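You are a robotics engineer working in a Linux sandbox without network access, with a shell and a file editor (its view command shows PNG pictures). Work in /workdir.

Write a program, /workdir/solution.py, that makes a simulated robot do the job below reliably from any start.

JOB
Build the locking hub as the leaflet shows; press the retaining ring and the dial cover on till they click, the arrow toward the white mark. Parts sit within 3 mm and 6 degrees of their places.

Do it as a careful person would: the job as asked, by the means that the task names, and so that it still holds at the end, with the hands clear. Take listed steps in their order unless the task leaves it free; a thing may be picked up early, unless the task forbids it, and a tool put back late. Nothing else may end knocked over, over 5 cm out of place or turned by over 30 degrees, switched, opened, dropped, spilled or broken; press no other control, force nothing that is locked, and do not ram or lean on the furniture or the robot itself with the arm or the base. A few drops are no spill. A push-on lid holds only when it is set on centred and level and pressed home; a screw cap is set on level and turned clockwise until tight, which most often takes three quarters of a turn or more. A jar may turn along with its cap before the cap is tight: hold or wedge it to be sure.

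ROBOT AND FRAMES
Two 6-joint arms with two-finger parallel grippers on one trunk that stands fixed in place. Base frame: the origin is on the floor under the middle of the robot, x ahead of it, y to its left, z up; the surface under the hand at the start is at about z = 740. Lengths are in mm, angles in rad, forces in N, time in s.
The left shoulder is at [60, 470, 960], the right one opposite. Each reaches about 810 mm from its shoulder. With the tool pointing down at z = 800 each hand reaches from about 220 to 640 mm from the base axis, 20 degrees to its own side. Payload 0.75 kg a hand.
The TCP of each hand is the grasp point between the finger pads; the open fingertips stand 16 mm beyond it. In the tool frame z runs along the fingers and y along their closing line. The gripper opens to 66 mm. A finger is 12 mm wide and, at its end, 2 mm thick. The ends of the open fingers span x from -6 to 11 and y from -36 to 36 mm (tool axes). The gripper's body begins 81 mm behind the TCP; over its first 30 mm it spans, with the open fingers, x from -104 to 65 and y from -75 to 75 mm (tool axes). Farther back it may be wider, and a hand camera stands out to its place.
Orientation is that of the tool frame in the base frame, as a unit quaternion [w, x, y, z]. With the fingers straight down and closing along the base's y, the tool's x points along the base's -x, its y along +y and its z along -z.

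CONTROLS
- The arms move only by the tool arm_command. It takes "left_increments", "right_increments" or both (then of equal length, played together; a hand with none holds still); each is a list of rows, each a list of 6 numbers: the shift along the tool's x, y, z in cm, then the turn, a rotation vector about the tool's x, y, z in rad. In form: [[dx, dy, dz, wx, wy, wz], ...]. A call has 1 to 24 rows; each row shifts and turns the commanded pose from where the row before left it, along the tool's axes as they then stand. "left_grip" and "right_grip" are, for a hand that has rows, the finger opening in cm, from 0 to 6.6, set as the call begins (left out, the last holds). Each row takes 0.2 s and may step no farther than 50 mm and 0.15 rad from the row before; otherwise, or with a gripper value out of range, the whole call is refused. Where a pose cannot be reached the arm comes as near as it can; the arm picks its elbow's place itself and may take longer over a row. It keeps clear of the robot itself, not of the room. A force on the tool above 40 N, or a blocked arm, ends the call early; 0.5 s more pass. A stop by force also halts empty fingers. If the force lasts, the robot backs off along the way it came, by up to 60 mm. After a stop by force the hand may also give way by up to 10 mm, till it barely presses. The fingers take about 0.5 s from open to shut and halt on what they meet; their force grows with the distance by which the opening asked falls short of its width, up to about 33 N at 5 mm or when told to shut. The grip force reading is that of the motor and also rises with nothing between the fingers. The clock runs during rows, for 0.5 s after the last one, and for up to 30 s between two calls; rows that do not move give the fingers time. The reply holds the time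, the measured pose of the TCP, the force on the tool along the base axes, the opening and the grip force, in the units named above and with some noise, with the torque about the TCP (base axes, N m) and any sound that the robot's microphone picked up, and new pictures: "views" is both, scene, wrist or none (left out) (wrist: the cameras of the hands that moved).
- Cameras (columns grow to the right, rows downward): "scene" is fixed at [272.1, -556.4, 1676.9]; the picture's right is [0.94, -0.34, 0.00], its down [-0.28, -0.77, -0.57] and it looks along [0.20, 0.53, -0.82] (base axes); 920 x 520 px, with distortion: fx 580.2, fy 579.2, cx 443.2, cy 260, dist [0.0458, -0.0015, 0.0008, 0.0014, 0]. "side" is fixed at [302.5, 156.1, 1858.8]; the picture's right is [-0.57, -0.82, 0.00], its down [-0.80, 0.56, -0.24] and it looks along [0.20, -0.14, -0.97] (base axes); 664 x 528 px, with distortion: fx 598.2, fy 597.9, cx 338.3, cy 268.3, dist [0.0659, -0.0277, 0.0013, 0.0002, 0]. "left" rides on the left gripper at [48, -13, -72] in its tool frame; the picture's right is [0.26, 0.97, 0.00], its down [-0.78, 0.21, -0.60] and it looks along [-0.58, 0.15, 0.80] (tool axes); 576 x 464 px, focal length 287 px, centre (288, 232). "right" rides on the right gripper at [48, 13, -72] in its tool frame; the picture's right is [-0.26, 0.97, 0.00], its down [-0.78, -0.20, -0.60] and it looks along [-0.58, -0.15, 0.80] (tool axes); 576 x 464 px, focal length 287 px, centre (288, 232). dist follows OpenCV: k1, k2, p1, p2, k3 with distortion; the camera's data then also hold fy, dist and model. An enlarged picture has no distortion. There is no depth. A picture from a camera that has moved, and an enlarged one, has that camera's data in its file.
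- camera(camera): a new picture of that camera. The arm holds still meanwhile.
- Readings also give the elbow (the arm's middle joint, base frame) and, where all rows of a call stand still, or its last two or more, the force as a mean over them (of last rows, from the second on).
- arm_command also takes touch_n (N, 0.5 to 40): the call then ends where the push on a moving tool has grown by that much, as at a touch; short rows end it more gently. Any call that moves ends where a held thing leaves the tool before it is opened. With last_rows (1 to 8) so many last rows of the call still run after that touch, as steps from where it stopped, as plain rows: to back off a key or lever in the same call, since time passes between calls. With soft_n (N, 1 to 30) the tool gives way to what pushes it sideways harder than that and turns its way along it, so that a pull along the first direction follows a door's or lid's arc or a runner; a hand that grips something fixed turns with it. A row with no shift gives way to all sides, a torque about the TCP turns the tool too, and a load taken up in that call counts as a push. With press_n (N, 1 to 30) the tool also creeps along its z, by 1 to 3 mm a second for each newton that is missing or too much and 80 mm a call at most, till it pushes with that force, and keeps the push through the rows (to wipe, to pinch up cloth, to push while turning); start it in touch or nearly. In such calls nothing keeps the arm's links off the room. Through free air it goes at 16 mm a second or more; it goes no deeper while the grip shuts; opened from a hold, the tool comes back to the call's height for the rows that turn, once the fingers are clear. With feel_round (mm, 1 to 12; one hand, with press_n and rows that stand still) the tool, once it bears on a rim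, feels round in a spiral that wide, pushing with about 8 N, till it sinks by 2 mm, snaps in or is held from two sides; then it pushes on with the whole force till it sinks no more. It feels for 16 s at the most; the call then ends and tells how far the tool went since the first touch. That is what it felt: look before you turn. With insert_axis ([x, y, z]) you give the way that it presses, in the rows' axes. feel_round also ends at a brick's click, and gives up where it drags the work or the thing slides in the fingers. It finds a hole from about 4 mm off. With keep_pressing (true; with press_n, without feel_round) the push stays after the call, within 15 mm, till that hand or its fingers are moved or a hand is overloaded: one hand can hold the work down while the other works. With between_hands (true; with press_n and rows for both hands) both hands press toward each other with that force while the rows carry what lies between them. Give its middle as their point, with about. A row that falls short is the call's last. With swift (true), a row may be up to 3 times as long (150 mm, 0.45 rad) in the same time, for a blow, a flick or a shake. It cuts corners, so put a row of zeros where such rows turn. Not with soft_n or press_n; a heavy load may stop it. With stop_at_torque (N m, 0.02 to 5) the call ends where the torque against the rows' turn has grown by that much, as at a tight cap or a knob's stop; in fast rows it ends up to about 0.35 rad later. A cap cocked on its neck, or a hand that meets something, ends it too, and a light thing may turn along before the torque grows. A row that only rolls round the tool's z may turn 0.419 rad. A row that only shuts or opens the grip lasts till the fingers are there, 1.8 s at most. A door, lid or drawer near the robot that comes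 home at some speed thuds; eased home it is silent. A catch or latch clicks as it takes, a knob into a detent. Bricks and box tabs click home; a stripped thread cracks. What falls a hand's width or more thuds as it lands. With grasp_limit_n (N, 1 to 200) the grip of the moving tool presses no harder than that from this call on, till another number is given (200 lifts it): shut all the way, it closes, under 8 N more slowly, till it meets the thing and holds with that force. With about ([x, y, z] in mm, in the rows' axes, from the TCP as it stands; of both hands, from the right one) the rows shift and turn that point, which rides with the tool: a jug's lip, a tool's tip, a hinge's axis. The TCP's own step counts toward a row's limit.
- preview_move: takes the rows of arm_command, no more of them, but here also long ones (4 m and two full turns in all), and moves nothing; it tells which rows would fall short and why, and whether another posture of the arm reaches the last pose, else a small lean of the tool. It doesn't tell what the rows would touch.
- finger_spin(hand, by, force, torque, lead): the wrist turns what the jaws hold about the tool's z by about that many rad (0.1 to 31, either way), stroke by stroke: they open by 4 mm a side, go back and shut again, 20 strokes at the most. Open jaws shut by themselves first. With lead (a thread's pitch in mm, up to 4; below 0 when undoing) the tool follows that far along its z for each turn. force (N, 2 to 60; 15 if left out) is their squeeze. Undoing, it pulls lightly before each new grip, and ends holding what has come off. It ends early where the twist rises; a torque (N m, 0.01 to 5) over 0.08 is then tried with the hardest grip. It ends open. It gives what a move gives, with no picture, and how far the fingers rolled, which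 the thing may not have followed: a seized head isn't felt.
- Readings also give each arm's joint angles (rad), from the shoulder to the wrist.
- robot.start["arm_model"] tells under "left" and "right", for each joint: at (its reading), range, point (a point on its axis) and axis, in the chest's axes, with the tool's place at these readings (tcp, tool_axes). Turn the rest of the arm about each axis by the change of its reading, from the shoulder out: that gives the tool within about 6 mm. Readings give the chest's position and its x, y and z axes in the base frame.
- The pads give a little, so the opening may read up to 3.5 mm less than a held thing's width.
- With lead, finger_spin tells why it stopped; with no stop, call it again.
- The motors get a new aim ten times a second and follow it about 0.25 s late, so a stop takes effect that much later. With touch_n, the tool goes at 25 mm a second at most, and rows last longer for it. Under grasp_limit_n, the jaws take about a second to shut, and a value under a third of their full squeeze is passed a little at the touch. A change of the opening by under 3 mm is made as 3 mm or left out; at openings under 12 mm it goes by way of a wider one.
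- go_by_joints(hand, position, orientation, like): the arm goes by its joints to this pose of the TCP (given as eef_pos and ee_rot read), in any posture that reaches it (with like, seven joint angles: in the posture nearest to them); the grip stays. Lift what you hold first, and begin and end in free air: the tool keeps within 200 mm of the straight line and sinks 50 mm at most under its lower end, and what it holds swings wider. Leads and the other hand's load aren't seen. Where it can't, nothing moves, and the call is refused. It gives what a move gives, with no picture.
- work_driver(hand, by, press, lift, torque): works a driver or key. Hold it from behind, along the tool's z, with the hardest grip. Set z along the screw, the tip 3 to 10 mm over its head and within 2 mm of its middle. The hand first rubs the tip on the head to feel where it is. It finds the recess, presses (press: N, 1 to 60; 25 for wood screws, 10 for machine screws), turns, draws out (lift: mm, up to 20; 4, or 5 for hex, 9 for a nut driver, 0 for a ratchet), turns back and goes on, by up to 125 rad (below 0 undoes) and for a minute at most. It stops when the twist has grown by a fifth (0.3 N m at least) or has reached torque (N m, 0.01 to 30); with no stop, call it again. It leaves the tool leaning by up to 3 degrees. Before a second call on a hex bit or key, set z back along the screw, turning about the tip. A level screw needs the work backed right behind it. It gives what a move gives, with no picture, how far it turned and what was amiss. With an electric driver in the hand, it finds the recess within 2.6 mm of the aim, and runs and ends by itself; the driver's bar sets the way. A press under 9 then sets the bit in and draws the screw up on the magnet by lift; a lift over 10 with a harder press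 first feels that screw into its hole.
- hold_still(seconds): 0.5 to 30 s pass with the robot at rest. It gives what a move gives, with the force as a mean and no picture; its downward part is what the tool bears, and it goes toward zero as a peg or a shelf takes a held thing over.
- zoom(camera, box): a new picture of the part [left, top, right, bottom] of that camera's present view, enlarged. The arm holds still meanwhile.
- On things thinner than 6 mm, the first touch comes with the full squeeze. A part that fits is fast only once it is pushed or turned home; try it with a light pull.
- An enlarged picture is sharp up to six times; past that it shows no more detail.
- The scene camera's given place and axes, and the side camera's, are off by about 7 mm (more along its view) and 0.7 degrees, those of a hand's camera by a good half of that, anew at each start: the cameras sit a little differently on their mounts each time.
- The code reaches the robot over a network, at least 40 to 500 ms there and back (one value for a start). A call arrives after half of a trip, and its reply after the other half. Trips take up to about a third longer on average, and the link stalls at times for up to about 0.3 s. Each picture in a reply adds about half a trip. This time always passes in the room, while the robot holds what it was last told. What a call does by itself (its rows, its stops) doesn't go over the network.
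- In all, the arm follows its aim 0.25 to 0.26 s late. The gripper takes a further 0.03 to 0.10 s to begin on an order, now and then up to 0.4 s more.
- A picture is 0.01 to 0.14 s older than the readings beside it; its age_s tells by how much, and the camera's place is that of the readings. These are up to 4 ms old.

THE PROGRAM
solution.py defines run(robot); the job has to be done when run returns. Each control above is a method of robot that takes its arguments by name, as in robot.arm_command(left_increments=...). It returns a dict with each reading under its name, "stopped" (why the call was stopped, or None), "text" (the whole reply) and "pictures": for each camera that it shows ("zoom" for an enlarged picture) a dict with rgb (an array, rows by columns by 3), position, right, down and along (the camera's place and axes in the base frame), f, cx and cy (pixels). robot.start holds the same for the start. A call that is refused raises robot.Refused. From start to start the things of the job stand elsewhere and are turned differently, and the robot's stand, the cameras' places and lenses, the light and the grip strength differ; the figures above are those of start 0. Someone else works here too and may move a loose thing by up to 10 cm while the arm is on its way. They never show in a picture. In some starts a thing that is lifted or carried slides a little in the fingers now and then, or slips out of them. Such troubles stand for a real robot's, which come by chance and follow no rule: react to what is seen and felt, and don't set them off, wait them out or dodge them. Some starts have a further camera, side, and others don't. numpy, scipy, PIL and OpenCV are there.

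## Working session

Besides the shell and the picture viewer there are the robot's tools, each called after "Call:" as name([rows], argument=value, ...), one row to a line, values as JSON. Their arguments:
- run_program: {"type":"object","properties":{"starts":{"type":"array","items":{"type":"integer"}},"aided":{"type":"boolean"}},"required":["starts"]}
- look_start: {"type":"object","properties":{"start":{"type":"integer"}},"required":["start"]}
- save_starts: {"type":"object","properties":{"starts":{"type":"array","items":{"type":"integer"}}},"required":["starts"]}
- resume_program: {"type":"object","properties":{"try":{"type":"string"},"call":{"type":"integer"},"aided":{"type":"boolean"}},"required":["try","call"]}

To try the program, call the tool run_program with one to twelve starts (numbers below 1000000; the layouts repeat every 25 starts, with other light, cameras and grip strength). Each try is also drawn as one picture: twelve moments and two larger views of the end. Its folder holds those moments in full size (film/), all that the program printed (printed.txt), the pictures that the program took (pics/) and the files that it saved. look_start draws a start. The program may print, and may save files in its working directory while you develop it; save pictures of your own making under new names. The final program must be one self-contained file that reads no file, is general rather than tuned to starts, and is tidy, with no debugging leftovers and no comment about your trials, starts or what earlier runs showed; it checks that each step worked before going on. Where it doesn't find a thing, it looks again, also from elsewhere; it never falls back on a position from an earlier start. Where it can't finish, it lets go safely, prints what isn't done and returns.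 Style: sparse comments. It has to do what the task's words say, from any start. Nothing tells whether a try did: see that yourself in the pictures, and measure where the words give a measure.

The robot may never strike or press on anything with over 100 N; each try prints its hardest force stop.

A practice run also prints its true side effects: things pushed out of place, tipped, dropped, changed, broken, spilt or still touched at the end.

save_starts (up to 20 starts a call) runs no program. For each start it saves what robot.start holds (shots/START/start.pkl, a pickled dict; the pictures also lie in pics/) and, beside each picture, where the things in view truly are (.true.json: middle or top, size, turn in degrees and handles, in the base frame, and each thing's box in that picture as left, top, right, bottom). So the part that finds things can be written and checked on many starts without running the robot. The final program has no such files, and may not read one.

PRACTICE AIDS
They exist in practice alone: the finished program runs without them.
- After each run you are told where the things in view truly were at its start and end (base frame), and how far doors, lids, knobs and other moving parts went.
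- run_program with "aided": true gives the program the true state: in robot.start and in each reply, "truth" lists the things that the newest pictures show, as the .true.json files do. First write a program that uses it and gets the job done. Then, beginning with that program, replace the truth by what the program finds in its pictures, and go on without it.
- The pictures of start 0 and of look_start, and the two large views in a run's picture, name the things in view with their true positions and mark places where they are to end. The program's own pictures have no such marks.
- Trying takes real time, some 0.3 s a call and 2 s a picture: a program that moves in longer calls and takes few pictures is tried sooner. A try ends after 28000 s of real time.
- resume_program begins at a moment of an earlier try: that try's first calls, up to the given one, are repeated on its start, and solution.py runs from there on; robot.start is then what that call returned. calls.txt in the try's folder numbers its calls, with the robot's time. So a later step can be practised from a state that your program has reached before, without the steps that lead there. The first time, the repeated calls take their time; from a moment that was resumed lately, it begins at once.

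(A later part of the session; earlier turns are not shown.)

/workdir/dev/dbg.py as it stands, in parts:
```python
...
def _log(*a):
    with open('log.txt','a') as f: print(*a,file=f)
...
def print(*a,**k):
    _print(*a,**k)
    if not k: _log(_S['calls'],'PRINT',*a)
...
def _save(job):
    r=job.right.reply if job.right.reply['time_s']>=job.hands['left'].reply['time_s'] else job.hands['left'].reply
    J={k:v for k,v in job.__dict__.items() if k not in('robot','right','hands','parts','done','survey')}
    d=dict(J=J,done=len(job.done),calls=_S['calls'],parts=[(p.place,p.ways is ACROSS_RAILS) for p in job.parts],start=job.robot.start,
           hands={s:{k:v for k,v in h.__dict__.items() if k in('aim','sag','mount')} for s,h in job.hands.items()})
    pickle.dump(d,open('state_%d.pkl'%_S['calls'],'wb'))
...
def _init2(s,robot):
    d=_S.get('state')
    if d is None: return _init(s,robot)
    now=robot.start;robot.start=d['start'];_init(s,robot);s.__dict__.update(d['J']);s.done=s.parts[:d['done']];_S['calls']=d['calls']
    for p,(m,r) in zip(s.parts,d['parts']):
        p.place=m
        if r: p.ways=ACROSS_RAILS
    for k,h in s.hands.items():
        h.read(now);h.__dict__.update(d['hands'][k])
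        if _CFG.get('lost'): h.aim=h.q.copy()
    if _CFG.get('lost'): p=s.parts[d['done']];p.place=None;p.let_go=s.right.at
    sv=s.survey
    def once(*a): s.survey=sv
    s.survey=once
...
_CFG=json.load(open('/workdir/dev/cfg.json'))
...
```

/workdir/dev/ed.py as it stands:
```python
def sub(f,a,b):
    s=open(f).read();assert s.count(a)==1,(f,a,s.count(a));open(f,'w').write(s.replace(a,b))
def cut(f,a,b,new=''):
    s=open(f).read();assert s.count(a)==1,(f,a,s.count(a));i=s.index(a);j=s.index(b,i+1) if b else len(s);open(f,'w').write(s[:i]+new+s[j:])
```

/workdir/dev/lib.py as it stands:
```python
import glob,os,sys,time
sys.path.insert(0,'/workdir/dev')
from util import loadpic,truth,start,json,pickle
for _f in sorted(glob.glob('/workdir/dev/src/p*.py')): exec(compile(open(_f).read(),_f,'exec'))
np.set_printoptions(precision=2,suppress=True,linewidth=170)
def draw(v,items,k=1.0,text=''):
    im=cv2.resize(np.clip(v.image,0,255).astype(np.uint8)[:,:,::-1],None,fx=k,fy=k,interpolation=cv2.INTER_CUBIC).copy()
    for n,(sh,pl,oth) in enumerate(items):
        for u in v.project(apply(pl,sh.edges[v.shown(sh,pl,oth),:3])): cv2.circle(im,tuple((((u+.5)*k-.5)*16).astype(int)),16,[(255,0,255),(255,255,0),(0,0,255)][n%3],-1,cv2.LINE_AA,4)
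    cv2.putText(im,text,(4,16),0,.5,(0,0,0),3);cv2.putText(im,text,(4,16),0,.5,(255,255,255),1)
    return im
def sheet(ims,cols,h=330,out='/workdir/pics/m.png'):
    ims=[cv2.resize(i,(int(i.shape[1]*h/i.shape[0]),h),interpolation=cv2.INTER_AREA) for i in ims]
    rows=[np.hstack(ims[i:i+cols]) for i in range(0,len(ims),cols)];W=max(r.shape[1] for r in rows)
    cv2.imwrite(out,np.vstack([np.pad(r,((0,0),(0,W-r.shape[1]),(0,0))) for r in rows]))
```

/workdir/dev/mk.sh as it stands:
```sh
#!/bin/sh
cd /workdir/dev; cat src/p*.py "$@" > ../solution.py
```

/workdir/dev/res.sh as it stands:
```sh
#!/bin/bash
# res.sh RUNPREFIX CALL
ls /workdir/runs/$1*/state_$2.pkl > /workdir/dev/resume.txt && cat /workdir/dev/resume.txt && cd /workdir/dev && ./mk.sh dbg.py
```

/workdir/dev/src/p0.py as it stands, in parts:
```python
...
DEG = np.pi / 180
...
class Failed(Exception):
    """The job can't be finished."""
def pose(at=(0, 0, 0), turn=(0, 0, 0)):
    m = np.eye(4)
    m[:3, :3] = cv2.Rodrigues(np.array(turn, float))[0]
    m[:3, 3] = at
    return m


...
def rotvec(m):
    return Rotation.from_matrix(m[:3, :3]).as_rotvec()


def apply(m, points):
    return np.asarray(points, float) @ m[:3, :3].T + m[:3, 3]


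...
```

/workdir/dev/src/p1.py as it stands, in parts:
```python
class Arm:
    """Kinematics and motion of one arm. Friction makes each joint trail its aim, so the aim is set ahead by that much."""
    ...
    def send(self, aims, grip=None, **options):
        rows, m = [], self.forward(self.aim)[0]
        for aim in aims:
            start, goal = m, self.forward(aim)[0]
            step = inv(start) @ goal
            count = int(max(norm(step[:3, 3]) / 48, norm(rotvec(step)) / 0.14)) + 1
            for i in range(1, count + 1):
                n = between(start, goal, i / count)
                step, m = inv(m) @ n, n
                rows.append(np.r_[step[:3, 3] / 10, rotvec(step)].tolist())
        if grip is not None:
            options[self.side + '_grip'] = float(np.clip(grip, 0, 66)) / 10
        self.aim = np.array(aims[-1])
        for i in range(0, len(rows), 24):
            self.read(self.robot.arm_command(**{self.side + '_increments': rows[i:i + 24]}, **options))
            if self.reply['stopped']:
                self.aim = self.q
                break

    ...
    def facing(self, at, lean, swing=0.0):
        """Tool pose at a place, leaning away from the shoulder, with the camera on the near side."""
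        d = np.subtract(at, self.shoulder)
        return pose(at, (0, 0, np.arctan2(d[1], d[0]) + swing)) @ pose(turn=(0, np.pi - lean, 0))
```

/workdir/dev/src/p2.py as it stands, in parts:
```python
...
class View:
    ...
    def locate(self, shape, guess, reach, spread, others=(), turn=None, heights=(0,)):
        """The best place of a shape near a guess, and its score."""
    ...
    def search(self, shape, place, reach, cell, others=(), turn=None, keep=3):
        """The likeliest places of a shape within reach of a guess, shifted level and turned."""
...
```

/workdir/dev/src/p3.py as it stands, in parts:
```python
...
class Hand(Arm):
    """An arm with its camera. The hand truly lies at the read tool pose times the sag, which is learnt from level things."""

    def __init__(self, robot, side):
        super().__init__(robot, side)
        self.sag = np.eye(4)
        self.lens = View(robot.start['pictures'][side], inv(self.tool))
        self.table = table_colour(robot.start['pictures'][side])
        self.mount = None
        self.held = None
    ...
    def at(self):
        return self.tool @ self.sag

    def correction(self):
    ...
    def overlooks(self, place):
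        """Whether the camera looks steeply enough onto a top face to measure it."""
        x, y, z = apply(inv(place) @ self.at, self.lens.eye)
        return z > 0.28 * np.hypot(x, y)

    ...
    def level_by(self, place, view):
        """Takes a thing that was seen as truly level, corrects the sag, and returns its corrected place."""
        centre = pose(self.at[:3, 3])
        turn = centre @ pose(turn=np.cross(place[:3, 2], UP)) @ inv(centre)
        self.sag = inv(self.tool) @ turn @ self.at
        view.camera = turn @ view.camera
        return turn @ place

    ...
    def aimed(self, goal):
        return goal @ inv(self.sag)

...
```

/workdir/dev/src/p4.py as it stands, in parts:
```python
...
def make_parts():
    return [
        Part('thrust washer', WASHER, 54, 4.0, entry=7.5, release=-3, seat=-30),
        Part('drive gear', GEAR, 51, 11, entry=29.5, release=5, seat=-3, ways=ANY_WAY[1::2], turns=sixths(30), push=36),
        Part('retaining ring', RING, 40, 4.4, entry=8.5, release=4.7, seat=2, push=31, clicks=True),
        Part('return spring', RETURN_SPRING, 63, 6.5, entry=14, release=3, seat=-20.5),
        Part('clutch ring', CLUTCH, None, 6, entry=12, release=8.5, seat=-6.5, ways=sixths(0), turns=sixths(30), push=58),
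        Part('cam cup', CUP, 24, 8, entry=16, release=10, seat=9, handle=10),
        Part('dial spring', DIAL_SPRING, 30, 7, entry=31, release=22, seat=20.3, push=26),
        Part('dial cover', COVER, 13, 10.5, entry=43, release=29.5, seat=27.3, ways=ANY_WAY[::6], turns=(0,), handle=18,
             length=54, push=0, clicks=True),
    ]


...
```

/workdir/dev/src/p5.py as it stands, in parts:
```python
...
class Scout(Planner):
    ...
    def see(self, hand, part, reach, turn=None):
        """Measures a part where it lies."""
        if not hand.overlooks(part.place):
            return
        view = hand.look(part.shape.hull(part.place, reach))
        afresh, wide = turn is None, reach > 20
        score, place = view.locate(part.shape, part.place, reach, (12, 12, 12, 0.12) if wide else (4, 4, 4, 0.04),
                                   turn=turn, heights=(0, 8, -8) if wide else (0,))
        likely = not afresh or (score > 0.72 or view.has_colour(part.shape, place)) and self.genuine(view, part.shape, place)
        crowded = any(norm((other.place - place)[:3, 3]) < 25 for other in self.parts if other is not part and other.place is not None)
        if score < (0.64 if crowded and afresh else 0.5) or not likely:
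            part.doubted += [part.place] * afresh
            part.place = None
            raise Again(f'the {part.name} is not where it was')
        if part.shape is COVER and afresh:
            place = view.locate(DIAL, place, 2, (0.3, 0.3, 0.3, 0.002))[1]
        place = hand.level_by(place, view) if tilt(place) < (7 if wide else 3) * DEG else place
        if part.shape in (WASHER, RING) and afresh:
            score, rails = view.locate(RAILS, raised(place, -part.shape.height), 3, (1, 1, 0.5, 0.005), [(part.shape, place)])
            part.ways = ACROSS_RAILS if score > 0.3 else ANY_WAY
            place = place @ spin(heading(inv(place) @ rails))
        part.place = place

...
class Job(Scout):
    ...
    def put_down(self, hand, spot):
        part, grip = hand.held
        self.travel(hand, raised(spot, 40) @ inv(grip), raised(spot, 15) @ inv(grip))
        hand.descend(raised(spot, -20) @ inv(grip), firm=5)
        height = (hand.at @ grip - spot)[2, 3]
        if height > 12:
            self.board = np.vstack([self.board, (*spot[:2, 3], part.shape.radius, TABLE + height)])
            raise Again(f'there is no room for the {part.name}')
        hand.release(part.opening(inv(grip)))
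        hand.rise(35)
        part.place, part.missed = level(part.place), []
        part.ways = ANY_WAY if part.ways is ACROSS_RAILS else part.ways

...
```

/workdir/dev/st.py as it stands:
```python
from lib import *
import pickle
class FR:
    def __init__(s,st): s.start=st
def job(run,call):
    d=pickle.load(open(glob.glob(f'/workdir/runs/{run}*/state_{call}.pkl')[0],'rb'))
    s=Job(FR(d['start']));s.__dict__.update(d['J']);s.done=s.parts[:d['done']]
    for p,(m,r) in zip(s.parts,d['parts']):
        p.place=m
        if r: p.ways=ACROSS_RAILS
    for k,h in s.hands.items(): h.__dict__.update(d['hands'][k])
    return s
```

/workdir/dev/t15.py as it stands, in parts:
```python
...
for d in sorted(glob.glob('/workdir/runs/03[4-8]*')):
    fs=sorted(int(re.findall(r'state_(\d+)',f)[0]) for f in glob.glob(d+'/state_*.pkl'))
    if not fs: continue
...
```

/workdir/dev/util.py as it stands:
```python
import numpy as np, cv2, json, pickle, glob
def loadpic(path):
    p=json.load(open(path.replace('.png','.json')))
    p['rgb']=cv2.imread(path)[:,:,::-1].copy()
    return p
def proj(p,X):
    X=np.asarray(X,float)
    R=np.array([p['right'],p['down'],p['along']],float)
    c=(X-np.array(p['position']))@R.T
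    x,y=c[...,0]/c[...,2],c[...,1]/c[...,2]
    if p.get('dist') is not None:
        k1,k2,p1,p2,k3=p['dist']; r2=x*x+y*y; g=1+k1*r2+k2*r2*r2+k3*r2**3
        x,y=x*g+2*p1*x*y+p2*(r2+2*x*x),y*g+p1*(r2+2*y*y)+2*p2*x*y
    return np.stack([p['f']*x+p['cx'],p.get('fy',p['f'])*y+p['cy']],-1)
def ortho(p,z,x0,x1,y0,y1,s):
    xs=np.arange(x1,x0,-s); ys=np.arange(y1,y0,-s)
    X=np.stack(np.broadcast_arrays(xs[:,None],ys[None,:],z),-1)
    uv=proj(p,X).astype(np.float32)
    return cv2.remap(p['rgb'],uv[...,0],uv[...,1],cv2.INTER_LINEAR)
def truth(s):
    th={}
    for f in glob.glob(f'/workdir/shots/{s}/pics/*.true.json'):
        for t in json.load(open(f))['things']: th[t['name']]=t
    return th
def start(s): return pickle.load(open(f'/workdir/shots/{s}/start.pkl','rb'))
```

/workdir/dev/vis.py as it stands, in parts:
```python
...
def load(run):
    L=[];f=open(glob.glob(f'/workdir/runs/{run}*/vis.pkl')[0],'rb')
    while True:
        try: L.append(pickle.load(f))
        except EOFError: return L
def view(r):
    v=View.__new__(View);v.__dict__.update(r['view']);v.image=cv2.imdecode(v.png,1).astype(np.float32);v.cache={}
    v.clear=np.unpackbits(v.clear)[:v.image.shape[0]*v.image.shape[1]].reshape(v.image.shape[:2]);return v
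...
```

View /workdir/pics/m.png

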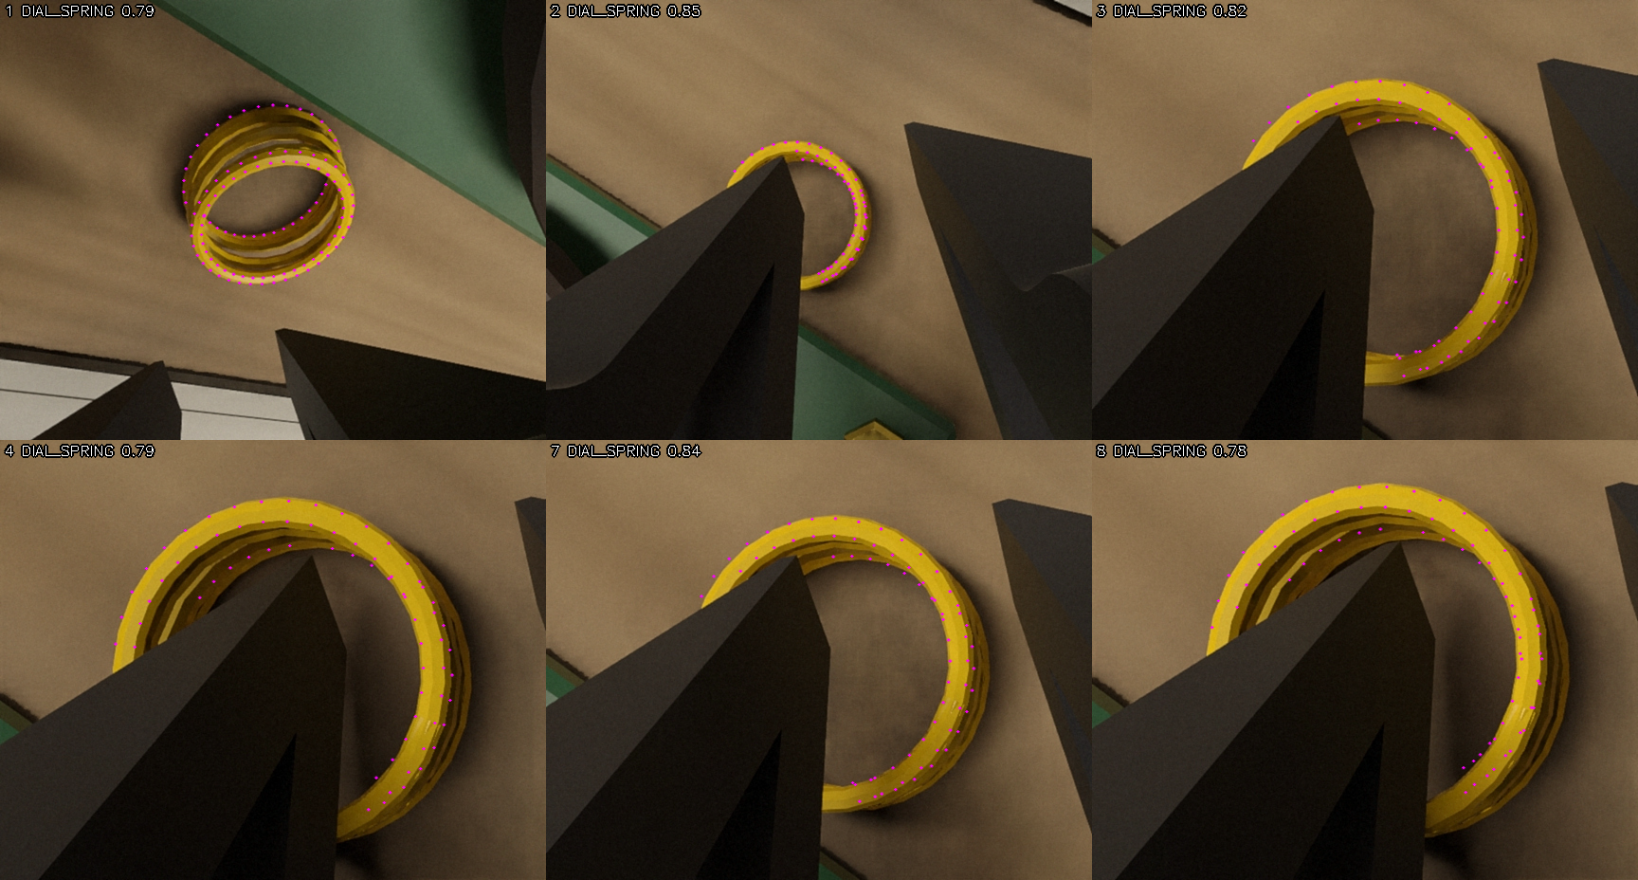

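```bash
cd /workdir/dev; python3 - <<'E'
import re,glob,pickle,numpy as np
from lib import *
for f in sorted(glob.glob('/workdir/runs/03[6-9]*/log.txt')+glob.glob('/workdir/runs/04[0-5]*/log.txt')):
    st=sorted(glob.glob(f.replace('log.txt','state_*.pkl')),key=lambda s:int(s.split('_')[-1][:-4]))
    if not st: continue
    d=pickle.load(open(st[-1],'rb'));q=None
    for l in open(f):
        m=re.search(r'plan \(\d+\) (\w+)( wall)? lean (\d+) q \[(.*?)\]',l)
        if m: q=np.array(m.group(4).split(),float);side=m.group(1);lean=m.group(3)
        m=re.search(r'v\d+ (\w+) r30 ([\d.]+).*tilt \[(.*?)\]',l)
        if m and q is not None and abs(q[5]+q[3]*np.cos(q[4]))>1.0 and m.group(1) not in('DIAL_SPRING',):
            print(f.split('/')[-2],side,m.group(1),m.group(2),'lean',lean,'roll %.1f'%(q[5]+q[3]*np.cos(q[4])),'sag',(rotvec(d['hands'][side]['sag'])/DEG).round(1),'tilt',m.group(3))
E
```

```text
037_start12 left GEAR 0.89 lean 37 roll -2.9 sag [ 0.4 -2.3  2.9] tilt 1.2 6.4
037_start12 right RING 0.52 lean 8 roll -1.8 sag [ 0.7  0.5 -0.2] tilt -18.2   5. 
037_start13 right COVER 0.73 lean 0 roll -2.4 sag [-0.7  1.9 -0.8] tilt -2.5  2.9
037_start15 left GEAR 0.90 lean 44 roll -2.9 sag [-4.4 -0.7  0.7] tilt 4.  6.8
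037_start15 right CUP 0.80 lean 14 roll 1.1 sag [-0.6 -0.6  0.3] tilt -0.6  0.7
037_start17 right CUP 0.83 lean 14 roll -1.2 sag [ 1.2 -2.2 -0.3] tilt  0.3 -3.5
038_start16 right CLUTCH 0.91 lean 24 roll -1.3 sag [-0.3  4.7  0.3] tilt -2.9  5.2
038_start16 right CLUTCH 0.93 lean 19 roll -1.2 sag [-0.3  4.7  0.3] tilt -2.3  4.9
038_start16 right COVER 0.76 lean 44 roll 2.0 sag [-0.3  4.7  0.3] tilt -3.7  1.5
038_start18 right CUP 0.82 lean 19 roll 1.3 sag [-1.8  0.3  0.5] tilt -1.5 -1. 
038_start18 right COVER 0.80 lean 24 roll -1.7 sag [-1.8  0.3  0.5] tilt 1.2 3.7
038_start42 right CUP 0.00 lean 14 roll -1.2 sag [ 1.6 -2.1 -0.3] tilt -0.  0.
038_start42 right CUP 0.85 lean 14 roll -1.3 sag [ 1.6 -2.1 -0.3] tilt  1.2 -3.3
039_start16 right COVER 0.78 lean 44 roll 2.0 sag [-0.3  4.7  0.3] tilt -3.9  3.5
041_start3 right WASHER 0.50 lean 0 roll 1.0 sag [ 0.8  0.4 -0.1] tilt -2.7  0.1
041_start3 right WASHER 0.51 lean 8 roll 1.0 sag [ 0.8  0.4 -0.1] tilt -4.1  0.5
042_start3 right WASHER 0.89 lean 20 roll -1.5 sag [ 0.9  0.3 -0.1] tilt -0.3  0.5
042_start3 right WASHER 0.88 lean 29 roll 2.4 sag [ 0.9  0.3 -0.1] tilt  0.5 -1.4
045_start20 right RETURN_SPRING 0.66 lean 14 roll -1.0 sag [ 0.8 -0.  -0.2] tilt -5.6  6.4
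045_start23 right COVER 0.78 lean 14 roll -2.4 sag [-0.1 -0.9  0.1] tilt  1.8 -1. 
```

```bash
cd /workdir/dev; cat > e.py <<'E'
from ed import *
f='src/p3.py'
sub(f,'The hand truly lies at the read tool pose times the sag, which is learnt from level things.','The hand is truly turned from its read pose by the sag, which is learnt from level things.')
sub(f,'''        return self.tool @ self.sag
''','''        return self.turned(self.tool, self.sag)

    def bearing(self, m):
        """The upright frame at a pose whose x points away from the shoulder."""
        d = m[:3, 3] - self.shoulder
        return pose(m[:3, 3], (0, 0, np.arctan2(d[1], d[0])))

    def turned(self, m, turn):
        frame = self.bearing(m)
        return frame @ turn @ inv(frame) @ m
''')
sub(f,'''        self.sag = inv(self.tool) @ turn @ self.at
''','''        self.sag = inv(self.bearing(centre)) @ turn @ self.bearing(centre) @ self.sag
''')
sub(f,'return goal @ inv(self.sag)','return self.turned(goal, self.sag.T)')
f='src/p5.py'
sub(f,'''        score, place = view.locate(part.shape, part.place, reach, (12, 12, 12, 0.12) if wide else (4, 4, 4, 0.04),
                                   turn=turn, heights=(0, 8, -8) if wide else (0,))
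''','''        x, y, z = apply(inv(part.place), view.eye)
        slant = (0.12 if wide else 0.04) * (afresh or np.hypot(x, y) > 0.4 * z)  # a tilt doesn't show from straight above
        score, place = view.locate(part.shape, part.place, reach, (*[12 if wide else 4] * 3, slant),
                                   turn=turn, heights=(0, 8, -8) if wide else (0,))
''')
# old checkpoints hold the sag in tool axes
sub('dbg.py',"""        if _CFG.get('lost'): h.aim=h.q.copy()
""","""        if _CFG.get('lost'): h.aim=h.q.copy()
        if not d.get('v2'): F=pose(turn=(0,np.pi-0.3,0));h.sag=F@h.sag@F.T;s.hub_sag=F@s.hub_sag@F.T if k=='right' else s.hub_sag
""")
sub('dbg.py',"d=dict(J=J,","d=dict(v2=1,J=J,")
E
python3 e.py; python3 - <<'E'
from st import *
s=job('045_start20',362);h=s.right
h.sag=pose(turn=(0.03,0.02,0.01));m=h.facing((500,-200,800),0.3);print(h.sag.T@h.sag,inv(h.turned(h.aimed(m),h.sag))@m)
E
./res.sh 045_start20 362
```

```text
[[ 1. -0. -0.  0.]
 [-0.  1. -0.  0.]
 [-0. -0.  1.  0.]
 [ 0.  0.  0.  1.]] [[ 1.  0.  0.  0.]
 [-0.  1. -0.  0.]
 [ 0.  0.  1.  0.]
 [ 0.  0.  0.  1.]]
/workdir/runs/045_start20/state_362.pkl
```

Call:
resume_program(try="045_start20", call=362, aided=true)

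```text
start 20: the program ran to its end; ended at 811 s after 121 calls; force stops 0; side effects: none; picture: runs/047_start20/film.png
truly, at the start (base frame, mm): thrust washer middle [464.0, 204.0, 762.0], turned -110.0 degrees; drive gear middle [542.0, 101.0, 763.0], turned 62.0 degrees; return spring middle [456.0, -41.0, 752.0], turned 74.0 degrees; dial spring middle [684.0, -202.0, 746.0], turned -73.0 degrees; clutch ring middle [387.0, -323.0, 746.0], turned -67.0 degrees; cam cup middle [618.0, -324.0, 753.0], turned 147.0 degrees; retaining ring middle [433.0, 119.0, 762.0], turned -110.0 degrees; dial cover middle [723.0, -517.0, 766.0], turned 132.0 degrees; parts board middle [500.0, 142.0, 750.0], turned -110.0 degrees
truly, at the end (base frame, mm): dial spring middle [558.0, -150.0, 843.0], turned 12.0 degrees; clutch ring middle [560.0, -149.0, 815.0], turned -90.0 degrees; cam cup middle [559.0, -150.0, 834.0], turned 161.0 degrees; dial cover middle [560.0, -150.0, 848.0], turned -90.0 degrees; parts board middle [500.0, 142.0, 750.0], turned -110.0 degrees
```

```bash
cd /workdir/dev; grep -v -E 'RING r6|SPRING r6|grip \(1\) (66|18)|recover' ../runs/047_start20/log.txt | cut -c1-240 | head -50;  ./res.sh 045_start23 77
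```

```text
362 fit dial spring
  362 plan (0) right lean 29 q [ 0.31 -0.25  0.62  0.48  0.74 -0.74] spot None
   v0 DIAL_SPRING r50 0.85 [ 685.2 -203.4  750.1] d [ 3.7  2.  -1. ] tilt [0.4 0. ] yaw -0.0 0.1s
  364 plan (0) right wall lean 37 q [ 0.29 -0.25  0.67  0.52  0.64  2.32] spot [ 540. -320.]
   v3 DIAL_SPRING r30 0.85 [ 684.8 -202.1  750. ] d [-0.9  1.3 -0.4] tilt [0. 0.] yaw -0.0 0.1s
368 pick right dial spring 
  372 descend True -1.2,0.3,7 -0.3,-0.2,5 -0.5,-0.4,3 -1.5,-1.2,-2
   v4 DIAL_SPRING r7 0.86 [ 685.  -202.2  750.8] d [ 0.1 -0.1  0.8] tilt [0. 0.] yaw -0.0 0.1s
  378 descend True -1.6,-1.0,11 -0.3,-0.2,10 -0.3,0.3,6 -0.7,0.2,3 -0.8,-0.0,1 0.5,0.3,-0(F5)
   v5 DIAL_SPRING r4 0.86 [ 684.9 -201.9  750.8] d [-0.1  0.3 -0. ] tilt [0. 0.] yaw -0.0 0.1s
      T dial spring [687.0, -204.0, 747.0] -76.0 5
  380 grip (1) 0 -> 5.0
      T dial spring [688.0, -203.0, 782.0] -76.0 6
   v6 DIAL_SPRING r4 0.82 [ 688.4 -203.5  786.1] d [ 1.4 -1.2 -1.1] tilt [-1.7 -4.5] yaw -0.3 0.1s
382 put_down right 
      T dial spring [538.0, -320.0, 785.0] -1.0 2
      T dial spring [538.0, -321.0, 759.0] -1.0 2
  391 descend False -2.0,-0.4,31 0.4,-0.5,28 0.3,-0.1,24 1.1,0.3,22 2.4,-0.0,22 2.1,0.5,19 1.6,0.4,19 1.6,0.4,19(F7)
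      T dial spring [542.0, -320.0, 747.0] -1.0 2
      T dial spring [542.0, -320.0, 746.0] -1.0 0
  393 plan (0) right lean 14 q [ 0.3  -0.7   1.43  0.01  0.6   0.03] spot None
   v7 DIAL_SPRING r50 0.86 [ 543.  -320.9  750.1] d [ 1.4 -1.3 -0.9] tilt [0.3 0.3] yaw 74.9 0.1s
  396 plan (0) right lean 14 q [ 0.3  -0.69  1.41  0.    0.62  0.04] spot None
  398 grip (1) 48 -> 48.0
   v10 DIAL_SPRING r30 0.83 [ 543.1 -320.2  750.2] d [-0.4  0.1  0. ] tilt [-0.2  0.1] yaw 74.9 0.1s
399 pick right dial spring 
  402 descend True 0.4,-0.2,8 -0.3,-0.3,4 -1.0,-0.4,0
   v11 DIAL_SPRING r7 0.80 [ 542.8 -320.3  750.5] d [-0.2 -0.2  0.2] tilt [-0.2  0. ] yaw 74.9 0.2s
  409 descend True -0.7,-0.3,14 1.6,1.1,13 0.5,0.9,8 0.5,0.9,8 0.2,0.0,7 0.7,0.1,4 -0.9,-0.3,-0
   v12 DIAL_SPRING r4 0.79 [ 542.7 -320.3  750.3] d [ 0.  -0.  -0.2] tilt [-0.  -0.2] yaw 74.9 0.1s
  411 grip (1) 0 -> 29.1
      T dial spring [543.0, -320.0, 778.0] -1.0 0
      T dial spring [543.0, -320.0, 779.0] -1.0 0
   v13 DIAL_SPRING r4 0.77 [ 544.4 -320.4  783. ] d [0.6 0.2 1.6] tilt [-0.7 -0.1] yaw 74.9 0.1s
413 insert dial spring
      T dial spring [557.0, -151.0, 883.0] 13.0 1
   v14 DIAL_SPRING r4 0.73 [ 558.5 -151.1  887.5] d [ 0.1 -0.  -1. ] tilt [-0.1  0.3] yaw 89.3 0.1s
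   v15 STUDDED_HUB r12 0.84 [ 560.4 -150.6  827.6] d [-0.3  0.6  0.4] tilt [ 0.1 -0. ] yaw 178.9 0.3s
  415 watch (1) [ 1.9  0.5 59.9] tilt [ 0.1 -0.3] yaw -89.6
      T dial spring [561.0, -151.0, 870.0] 12.0 1
  419 descend True 1.5,-0.1,9 1.6,-0.1,6 0.3,-0.1,2 0.1,-0.4,1
      T dial spring [559.0, -151.0, 862.0] 12.0 1
   v16 DIAL_SPRING r4 0.75 [ 560.7 -151.5  866.4] d [ 0.1 -0.5 -0.3] tilt [ 0.6 -0.3] yaw 88.7 0.1s
   v17 STUDDED_HUB r12 0.84 [ 560.6 -150.6  827.3] d [ 0.1  0.1 -0.3] tilt [-0.2  0.1] yaw 178.8 0.3s
  420 watch (1) [-0.2  1.  39. ] tilt [-0.8  0.3] yaw -90.1
  427 descend True 0.3,-1.0,17 1.0,-0.6,14 0.8,-0.5,9 -0.2,-0.8,8 -0.3,0.9,7 0.1,0.3,4 0.0,0.5,2 -0.6,0.2,-1
      T dial spring [558.0, -150.0, 844.0] 12.0 2
      T cam cup [559.0, -150.0, 834.0] 161.0 0
      T dial spring [558.0, -150.0, 843.0] 12.0 2
   v18 DIAL_SPRING r4 0.67 [ 562.3 -149.8  847. ] d [ 2.6  0.4 -1. ] tilt [-0.8 -0.7] yaw 88.4 0.2s
/workdir/runs/045_start23/state_77.pkl
```

```bash
cd /workdir/dev; cat > verb.py <<'E'
_send=Arm.send
def _vs(s,aims,*a,**k):
    q0=s.q.copy()
    try: _send(s,aims,*a,**k)
    finally:
        if not _S.get('quiet') and len(aims)>1: _log('     send',s.side,len(aims),'q0',q0,'aim0',np.array(aims[0]),'aimN',np.array(aims[-1]),'\n        q',np.array(s.reply[s.side+'_joint angles']),'at',s.tool[:3,3],'F',s.force,s.reply['stopped'])
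Arm.send=_vs
_fit3=Job.fit
def _one(s,p):
    _fit3(s,p)
    if _CFG.get('one'): raise Failed('test ends')
Job.fit=_one
E
echo '{"exec":"verb.py","one":1}' > cfg.json
```

```text
(no output)
```

Call:
resume_program(try="045_start23", call=77, aided=true)

```text
start 23: the program ran to its end; ended at 269 s after 83 calls; force stops 1, the hardest at 40 N; side effects: none; picture: runs/048_start23/film.png
truly, at the start (base frame, mm): thrust washer middle [463.0, 167.0, 762.0], turned -86.0 degrees; drive gear middle [699.0, 116.0, 753.0], turned -115.0 degrees; return spring middle [378.0, -42.0, 747.0], turned 2.0 degrees; dial spring middle [673.0, -346.0, 746.0], turned -165.0 degrees; clutch ring middle [368.0, -161.0, 746.0], turned -111.0 degrees; cam cup middle [430.0, -443.0, 753.0], turned 52.0 degrees; retaining ring middle [469.0, 77.0, 762.0], turned -86.0 degrees; dial cover middle [619.0, -477.0, 766.0], turned 40.0 degrees; parts board middle [521.0, 125.0, 750.0], turned -86.0 degrees
truly, at the end (base frame, mm): thrust washer middle [560.0, -151.0, 797.0], turned -164.0 degrees; drive gear middle [560.0, -150.0, 812.0], turned -90.0 degrees; return spring middle [378.0, -42.0, 747.0], turned 2.0 degrees; dial spring middle [673.0, -346.0, 746.0], turned -165.0 degrees; clutch ring middle [368.0, -161.0, 746.0], turned -111.0 degrees; cam cup middle [430.0, -443.0, 753.0], turned 52.0 degrees; retaining ring middle [469.0, 77.0, 762.0], turned -86.0 degrees; dial cover middle [619.0, -477.0, 766.0], turned 40.0 degrees
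Trying again: the arm was stopped on its way.
Stopped: test ends. Not fitted: drive gear, retaining ring, return spring, clutch ring, cam cup, dial spring, dial cover
```

```bash
cd /workdir/dev; cut -c1-260 ../runs/048_start23/log.txt | head -62
```

```text
77 fit drive gear
  77 plan (0) left lean 55 q [-0.44 -0.2   0.62 -0.76  0.35  0.85] spot [360.  40.]
     send right 22 q0 [ 0.57 -0.68  0.9  -0.    1.18 -0.01] aim0 [ 0.57 -0.72  0.9  -0.    1.18 -0.  ] aimN [ 0.2  -1.77  1.99 -0.    1.35  0.  ] 
        q [ 0.2  -0.38  0.    2.19  0.    1.34 -0.01] at [ 289.5 -423.9  990.4] F [5.9 2.5 0.3] None
     send left 31 q0 [-0.15 -1.74  1.98 -0.06  1.36  0.05] aim0 [-0.15 -1.76  1.99 -0.05  1.36  0.05] aimN [-0.5  -0.25  0.25 -0.04  1.2   0.02] 
        q [ 0.5   1.19  0.    0.33  0.04  1.26 -0.02] at [645.9 143.  846.9] F [-12.3   6.2   0. ] None
   v0 GEAR r50 0.79 [704.5 119.5 768.4] d [8.2 4.2 0.9] tilt [-1.   1.4] yaw 3.9 0.2s
  81 plan (0) left lean 55 q [-0.42 -0.18  0.64 -1.01  0.33  1.12] spot [360.  40.]
     send left 34 q0 [-0.5  -0.19  0.13 -0.04  1.26  0.02] aim0 [-0.5  -0.29  0.27 -0.04  1.19  0.02] aimN [-0.4  -0.48  0.98 -1.24  0.31  1.37] 
        q [ 0.4   0.91  0.    1.19  1.26  0.31 -1.4 ] at [670.  151.5 829.9] F [10.8 -3.6 -6.1] None
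  84 grip (1) 66 -> 66.1
   v1 GEAR r30 0.68 [713.7 134.6 771.8] d [10.6 13.3  4.9] tilt [-1.8 -1. ] yaw 7.3 0.5s
85 pick left drive gear 
     send left 3 q0 [-0.4  -0.46  1.   -1.27  0.31  1.41] aim0 [-0.41 -0.39  0.9  -1.17  0.29  1.3 ] aimN [-0.42 -0.25  0.68 -0.89  0.27  0.99] 
        q [ 0.42  1.11  0.    0.9   0.9   0.28 -1.  ] at [706.2 135.1 800.1] F [-10.    4.1   5.3] None
  88 descend True -2.3,-1.1,7 -0.4,-2.0,5(F6) 0.8,-0.2,0(F6)
  94 descend True 0.8,-0.2,18 0.7,0.1,14(F7) 0.7,-0.6,11(F6) -0.2,-0.8,6(F6) -0.5,0.6,3(F6) -0.3,0.4,3(F6) 0.0,-0.5,-1(F7)
      T drive gear [701.0, 117.0, 753.0] -115.0 0
  95 grip (1) 0 -> 50.2
      T drive gear [700.0, 118.0, 775.0] -114.0 1
     send left 4 q0 [-0.42 -0.2   0.65 -0.92  0.25  1.05] aim0 [-0.42 -0.25  0.67 -0.89  0.26  1.02] aimN [-0.42 -0.3   0.69 -0.81  0.28  0.94] 
        q [ 0.42  1.13  0.    0.87  0.76  0.29 -0.89] at [708.1 135.6 797.2] F [ 12.4  -3.4 -10.3] None
96 put_down left 
  97 !! stopped in row 4 (left hand): the force on the tool passed its limit at 40 N (the readings are from after the stop); the commanded pose is now the measured one
      T drive gear [685.0, 125.0, 759.0] -115.0 3
     send left 56 q0 [-0.42 -0.25  0.67 -0.76  0.29  0.88] aim0 [-0.42 -0.34  0.69 -0.69  0.32  0.81] aimN [-1.27 -0.36  0.94  0.92  1.38 -2.16] 
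        q [ 0.42  1.11  0.    0.91  0.65  0.34 -0.78] at [693.7 140.8 781.2] F [ 5.7 -1.7 -3.1] stopped in row 4 (left hand): the force on the tool passed its limit at 40 N (the readings are from after the stop); the commanded pose is now the measured one
97 PRINT Trying again: the arm was stopped on its way.
97 recover
      T drive gear [685.0, 128.0, 797.0] -114.0 3
     send left 5 q0 [-0.42 -0.26  0.71 -0.65  0.34  0.78] aim0 [-0.42 -0.32  0.72 -0.64  0.35  0.76] aimN [-0.42 -0.38  0.74 -0.56  0.39  0.68] 
        q [ 0.42  1.03  0.    0.94  0.55  0.38 -0.67] at [692.9 143.2 818.7] F [12.4 -4.9 -7.7] None
98 put_down left 
      T drive gear [483.0, 43.0, 804.0] -90.0 31
      T drive gear [356.0, 26.0, 855.0] -48.0 7
      T drive gear [357.0, 25.0, 772.0] -48.0 7
     send left 53 q0 [-0.42 -0.35  0.74 -0.55  0.38  0.67] aim0 [-0.42 -0.43  0.74 -0.5   0.42  0.61] aimN [-1.27 -0.36  0.94  0.92  1.38 -2.16] 
        q [ 1.27  1.    0.    1.17 -0.93  1.38  2.17] at [357.   40.2 783.1] F [-2.6  9.9  0.9] None
  107 descend False 0.2,2.5,33 0.9,-0.3,30 0.9,-1.6,26 -0.2,-0.6,22 -0.3,-0.3,21 -0.3,0.2,17 0.4,-0.3,17(F5)
      T drive gear [356.0, 22.0, 755.0] -48.0 6
      T drive gear [356.0, 22.0, 753.0] -48.0 0
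  108 grip (1) 66 -> 66.1
     send left 5 q0 [-1.27 -0.32  0.93  0.93  1.37 -2.18] aim0 [-1.28 -0.38  0.95  0.93  1.38 -2.17] aimN [-1.28 -0.44  0.97  0.92  1.4  -2.14] 
        q [ 1.27  0.97  0.    1.15 -0.93  1.41  2.14] at [358.8  35.3 806.5] F [  3.3 -11.5  -5.7] None
  109 plan (0) right lean 14 q [ 1.04 -0.45  0.89  0.    0.9  -0.01] spot None
     send left 50 q0 [-1.27 -0.4   0.95  0.93  1.41 -2.14] aim0 [-1.27 -0.44  0.96  0.93  1.41 -2.14] aimN [-0.18 -1.79  2.01 -0.02  1.31  0.03] 
        q [ 0.17 -0.39  0.    2.21  0.04  1.31 -0.05] at [291.  424.5 987.9] F [ 7.3 -1.5  1.8] None
     send right 25 q0 [ 0.19 -1.76  1.99  0.    1.34 -0.01] aim0 [ 0.19 -1.78  2.    0.    1.35 -0.01] aimN [ 1.04 -0.66  0.99 -0.    1.06  0.  ] 
        q [ 1.04  0.74  0.    1.17 -0.    1.07  0.  ] at [344.8  14.1 846.7] F [-5.8 -8.9  1.5] None
   v2 GEAR r50 0.87 [357.8  19.7 765.5] d [ -2.7 -20.    2.6] tilt [0.3 0.2] yaw 73.0 0.2s
   v3 RETURN_SPRING r20 0.85 [382.  -44.  751.7] d [0.4 0.2 0. ] tilt [-0.1 -0.4] yaw -0.1 0.1s
  116 plan (0) right lean 14 q [ 1.02 -0.51  1.01 -0.    0.85  0.01] spot None
     send right 4 q0 [ 1.04 -0.64  0.97 -0.    1.07  0.  ] aim0 [ 1.04 -0.63  0.96 -0.    1.07  0.  ] aimN [ 1.02 -0.58  1.    0.    0.94  0.01] 
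        q [1.02 0.79 0.   1.19 0.   0.95 0.01] at [358.7  18.9 816.6] F [-0.3 -0.2  2.1] None
  118 grip (1) 66 -> 66.1
   v4 GEAR r30 0.85 [358.5  19.8 765.7] d [ 0.4 -0.2  0.1] tilt [-0.6  0.1] yaw 72.9 0.1s
119 pick right drive gear 
  123 descend True 0.6,-1.3,11 0.5,-1.3,8 -1.0,-1.1,3 -0.8,-0.3,1
   v5 GEAR r7 0.81 [357.8  19.9 765.6] d [-0.1  0.1 -0. ] tilt [ 0.2 -0.1] yaw 72.9 0.1s
  130 descend True -0.8,-0.3,19 -0.3,-0.9,13 -0.6,-1.7,8 -0.0,-0.1,6 1.4,2.9,6 0.4,1.4,3 -1.2,-1.1,-3
   v6 GEAR r4 0.79 [358.2  20.1 765.7] d [0.3 0.2 0.1] tilt [ 0.1 -0.1] yaw 72.9 0.1s
      T drive gear [356.0, 23.0, 753.0] -48.0 0
```

```bash
cd /workdir/dev; cat > e.py <<'E'
from ed import *
sub('src/p1.py','''            count = int(max(norm(step[:3, 3]) / 48, norm(rotvec(step)) / 0.14)) + 1
''','''            longest = 48 if aim[4] > 0.5 else 12  # with a straight wrist, speed reads as force
            count = int(max(norm(step[:3, 3]) / longest, norm(rotvec(step)) / 0.14)) + 1
''')
sub('src/p5.py','if height > 12:','if height > (12 if hand.overlooks(hand.at @ grip) else 22):')
E
python3 e.py; awk '/^157 fit/,/fit return/' ../runs/045_start21/log.txt | grep -v STUDDED | cut -c1-230 | awk '/insert/{c=1} c' | head -110
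```

```text
174 insert retaining ring
   v62 RING r4 0.84 [ 559.3 -150.1  871.9] d [ 0.1 -0.  -0.2] tilt [-0.4 -1.5] yaw 15.1 0.1s
  177 watch (1) [ 3.6 -6.5 44.9] tilt [0.4 2.4] yaw -163.1
  180 descend True -1.3,0.3,6 -1.3,0.2,2 0.6,0.3,1
   v64 RING r4 0.74 [ 563.6 -156.4  843.4] d [ 0.3 -0.1 -0. ] tilt [-0.4  0.6] yaw 13.8 0.1s
  181 watch (1) [-0.8 -0.7 16.9] tilt [ 0.3 -0.3] yaw -164.4
  190 descend False 0.8,0.7,12 1.1,0.9,10 2.0,0.1,8 0.8,-0.2,5 1.0,0.1,5(F5) 1.0,0.1,5 1.2,0.3,5(F7) 1.4,0.4,4(F6) 1.4,0.4,4(F7) 1.4,0.4,4(F8)
   v66 RING r4 0.71 [ 565.3 -155.8  834.8] d [ 1.2  0.9 -0.8] tilt [ 0.5 -1. ] yaw 13.3 0.3s
  191 watch (1) [-2.3 -1.3  8. ] tilt [-0.6  1. ] yaw -164.8
   v68 RING r4 0.83 [ 562.4 -154.4  869.7] d [-1.4 -0.7  1.1] tilt [ 0.1 -0.1] yaw 13.1 0.1s
  193 watch (1) [ 0.3 -2.3 43. ] tilt [0. 0.] yaw -165.2
  196 descend True -1.3,3.4,9 0.4,0.1,3 -0.1,-0.3,-1
   v70 RING r4 0.74 [ 562.8 -157.   841.1] d [ 0.3  0.1 -0.1] tilt [0.1 0.9] yaw 13.9 0.1s
  197 watch (1) [ 0.   0.2 14.3] tilt [-0.3 -0.8] yaw -164.2
  205 descend False 0.0,-0.2,10 0.2,-0.0,7 1.0,0.1,5 1.3,0.3,5 1.3,0.4,5 1.3,0.3,5 1.2,0.1,4(F7) 1.1,0.1,4(F6) 1.1,0.1,4(F8)
   v72 RING r4 0.68 [ 563.9 -156.7  835.8] d [ 0.  -0.1 -0.1] tilt [0.4 0.1] yaw 13.6 0.2s
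  206 watch (1) [-0.9 -0.1  9. ] tilt [-0.4 -0.1] yaw -164.5
   v74 RING r4 0.83 [ 564.5 -156.9  864.5] d [-0.  -0.5  0.1] tilt [0.4 0. ] yaw 13.7 0.1s
  208 watch (1) [-1.9  0.1 37.7] tilt [-0.3 -0.2] yaw -164.6
  211 descend True 2.5,-0.9,6 1.5,-1.4,2 -0.1,-0.7,0
   v76 RING r4 0.74 [ 563.4 -156.8  842.5] d [0.1 0.5 0. ] tilt [ 0.9 -0.1] yaw 14.7 0.1s
  212 watch (1) [-0.5  0.3 15.4] tilt [-1.   0.1] yaw -163.5
  219 descend False -0.1,-0.5,11 -0.8,0.0,9 -0.8,-0.7,5 -0.8,-0.7,5 -0.0,-0.3,5 0.6,-0.3,5 1.7,0.4,4(F5) 1.8,0.3,4(F8)
   v78 RING r4 0.71 [ 564.8 -155.8  835.9] d [-0.5  0.1 -0.1] tilt [ 0.7 -0.5] yaw 15.1 0.1s
  220 watch (1) [-1.8 -0.8  9.2] tilt [-0.8  0.5] yaw -163.1
   v80 RING r4 0.84 [ 562.4 -157.   862.8] d [-0.  -0.3  0. ] tilt [ 1.1 -0. ] yaw 14.9 0.2s
  222 watch (1) [ 0.   0.9 36. ] tilt [-1.  -0.1] yaw -163.6
  224 descend True 3.4,1.6,6 0.1,-0.2,0
   v82 RING r4 0.79 [ 562.2 -156.5  841.9] d [ 0.6  0.2 -0.4] tilt [0.2 0.2] yaw 12.1 0.1s
  225 watch (1) [ 0.7 -0.4 15.5] tilt [-0.2  0.1] yaw -166.1
  231 descend False 0.2,0.6,11 -1.0,0.1,9 -0.6,0.3,6 -1.1,0.3,4 -0.9,0.2,4 0.6,1.0,4(F6) 1.1,1.1,4(F10)
   v84 RING r4 0.69 [ 563.5 -156.2  835.6] d [ 0.2 -0.3  0.3] tilt [-0.7 -0.1] yaw 12.1 0.1s
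  232 watch (1) [-0.  -1.1  9.2] tilt [0.6 0.2] yaw -165.9
   v86 RING r4 0.87 [ 559.3 -158.7  860. ] d [-0.5  0.   0.1] tilt [0.2 0.3] yaw 12.1 0.1s
  234 watch (1) [ 3.4  1.7 33.6] tilt [-0.1 -0.4] yaw -166.2
  238 descend True 1.4,0.1,7 3.4,1.7,6 2.5,1.4,3 0.8,0.2,-1
   v88 RING r4 0.77 [ 563.5 -155.9  841. ] d [ 0.2  0.3 -0.1] tilt [0.3 0.3] yaw 11.4 0.1s
  239 watch (1) [-0.7 -1.1 14.5] tilt [-0.2 -0.2] yaw -166.8
  248 descend False 0.9,0.4,10 -0.4,-0.7,6 -0.9,-0.9,5 -0.2,0.7,4 0.3,1.7,5(F5) 0.6,1.4,5 0.6,1.4,5 0.6,1.2,5 0.6,1.2,5(F6) 0.5,1.2,4(F8)
   v90 RING r4 0.72 [ 563.2 -155.4  835.5] d [ 0.1 -0.4 -0. ] tilt [0.3 0.4] yaw 11.5 0.1s
  249 watch (1) [-0.2 -1.8  9.3] tilt [-0.3 -0.3] yaw -166.6
   v92 RING r4 0.85 [ 565.  -156.6  870.7] d [-0.4 -0.   0.2] tilt [-0.8 -0.2] yaw 11.3 0.1s
  251 watch (1) [-2.5 -0.6 44.3] tilt [1. 0.] yaw -166.9
  254 descend True -1.6,1.5,6 -1.1,0.7,2 -0.9,-0.3,-0
   v94 RING r4 0.77 [ 561.8 -157.9  841.6] d [ 0.1  0.4 -0.3] tilt [0.2 0.5] yaw 14.8 0.1s
  255 watch (1) [ 0.9  1.2 14.9] tilt [-0.4 -0.6] yaw -163.4
  262 descend False -1.1,-0.3,10 0.9,-1.2,8 0.7,0.1,6 1.1,0.2,4(F6) 1.2,0.3,4 1.1,0.1,4 1.0,0.2,4(F6) 1.5,0.4,4(F11)
   v96 RING r4 0.70 [ 564.1 -157.1  836. ] d [-0.3  0.1  0.3] tilt [ 0.1 -0.1] yaw 14.8 0.1s
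  263 watch (1) [-1.1  0.2  9.1] tilt [-0.2  0.1] yaw -163.3
264 PRINT Trying again: the retaining ring does not go in.
264 recover
265 put_down right 
  267 descend False 4.1,0.3,31 3.3,1.7,29(F6)
  268 grip (1) 58 -> 57.7
  269 plan (0) right lean 19 q [ 1.14 -0.35  0.72  0.01  0.89  0.08] spot None
  271 grip (1) 66 -> 65.8
   v98 RING r50 0.84 [318.2 103.6 746.6] d [-5.1  1.9 -7.7] tilt [ 0.3 -1.5] yaw 60.1 0.1s
   v99 RING r6 0.84 [318.2 103.6 746.6] d [-0.  -0.   0.1] tilt [ 0.2 -1.4] yaw 60.1 0.1s
   v100 DIAL_SPRING r6 0.45 [317.8 104.5 745.3] d [-0.4  0.9 -1.3] tilt [ 0.7 -9.1] yaw 60.2 0.1s
   v101 RAILS r3 0.00 [318.7 101.  740.7] d [0. 0. 0.] tilt [ 0. -0.] yaw 60.1 0.2s
  272 plan (0) right lean 19 q [ 1.14 -0.36  0.78  0.02  0.82  0.07] spot None
  274 grip (1) 58 -> 57.7
   v102 RING r30 0.79 [319.7 101.  746.9] d [1.  0.  1.2] tilt [0.2 0.8] yaw 60.1 0.1s
275 pick right retaining ring 
  280 descend True 0.3,1.0,10 0.6,1.0,6 -0.3,0.8,3 0.1,1.5,3 -0.5,1.1,1
   v103 RING r7 0.76 [319.9 101.5 746.8] d [ 0.  -0.2 -0.1] tilt [-0.   0.2] yaw 60.1 0.1s
  290 descend False -0.5,1.2,12 -1.0,-0.8,6 0.1,-0.1,6 0.6,0.8,6 0.5,0.7,3 0.8,1.2,1 0.6,1.0,1 0.6,1.0,1 0.6,1.0,1(F5) 0.6,1.1,0(F8)
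   v104 RING r4 0.72 [320.  101.8 746.7] d [ 0.2  0.3 -0.1] tilt [0.1 0. ] yaw 60.1 0.1s
  292 grip (1) 0 -> 38.9
   v105 RING r4 0.85 [319.3 102.8 785.7] d [0.5 0.2 2.8] tilt [-0.5  0.3] yaw 60.2 0.1s
294 insert retaining ring
   v106 RING r4 0.80 [ 556.9 -155.1  862.8] d [-0.6 -0.3 -1. ] tilt [ 0.8 -0.6] yaw 28.2 0.1s
  296 watch (1) [ 3.4  1.4 34.7] tilt [-0.6  0. ] yaw -151.2
  298 descend True -1.1,-2.4,2 0.9,0.2,1
   v108 RING r4 0.77 [ 561.7 -153.3  844.7] d [ 0.6  0.2 -0.3] tilt [ 0.4 -0.3] yaw 29.4 0.1s
  299 watch (1) [-1.  -0.4 16.7] tilt [-0.4  0.2] yaw -150.0
  307 descend True 1.1,0.3,12 1.8,0.4,9 2.3,1.1,8 1.3,1.2,4 1.3,1.2,4 0.1,-1.2,3 0.1,-1.1,3 0.1,0.2,2 0.0,-0.1,-1
   v110 RING r4 0.75 [ 560.3 -153.8  832.3] d [-0.1 -0.   0.5] tilt [ 0.9 -0.2] yaw 29.1 0.1s
  308 watch (1) [0.5 0.1 3.9] tilt [-0.9  0.2] yaw -150.2
  309 grip (1) 45 -> 44.7
310 push retaining ring
  311 grip (1) 31 -> 30.7
  324 descend False 1.2,0.1,25 2.0,0.6,25 -0.2,-0.3,19 -0.4,-0.4,17 0.3,0.6,15 0.1,1.2,13 -0.3,0.5,11 -0.4,0.3,9 0.2,0.3,6 0.6,0.4,6(F5) 1.4,0.8,6(F7) 1.5,0.7,6(F13)
  325 press (1) 10 F [-7.97 -4.8   4.56] at [ 564.5 -150.7  849.9] None
  326 !! heard: snap
  326 press (1) 15 F [ 3.74  2.09 17.2 ] at [ 563.9 -150.7  848.6] None
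  329 grip (1) 66 -> 65.8
   v114 RING r8 0.85 [ 560.1 -152.6  830.2] d [ 0.5  0.2 -0.3] tilt [-0.8 -0.4] yaw -180.0 0.1s
  330 see_seat (3) [-0.5 -0.2 -0.3] tilt [0.8 0.4] yaw -0.0
330 fit return spring
```

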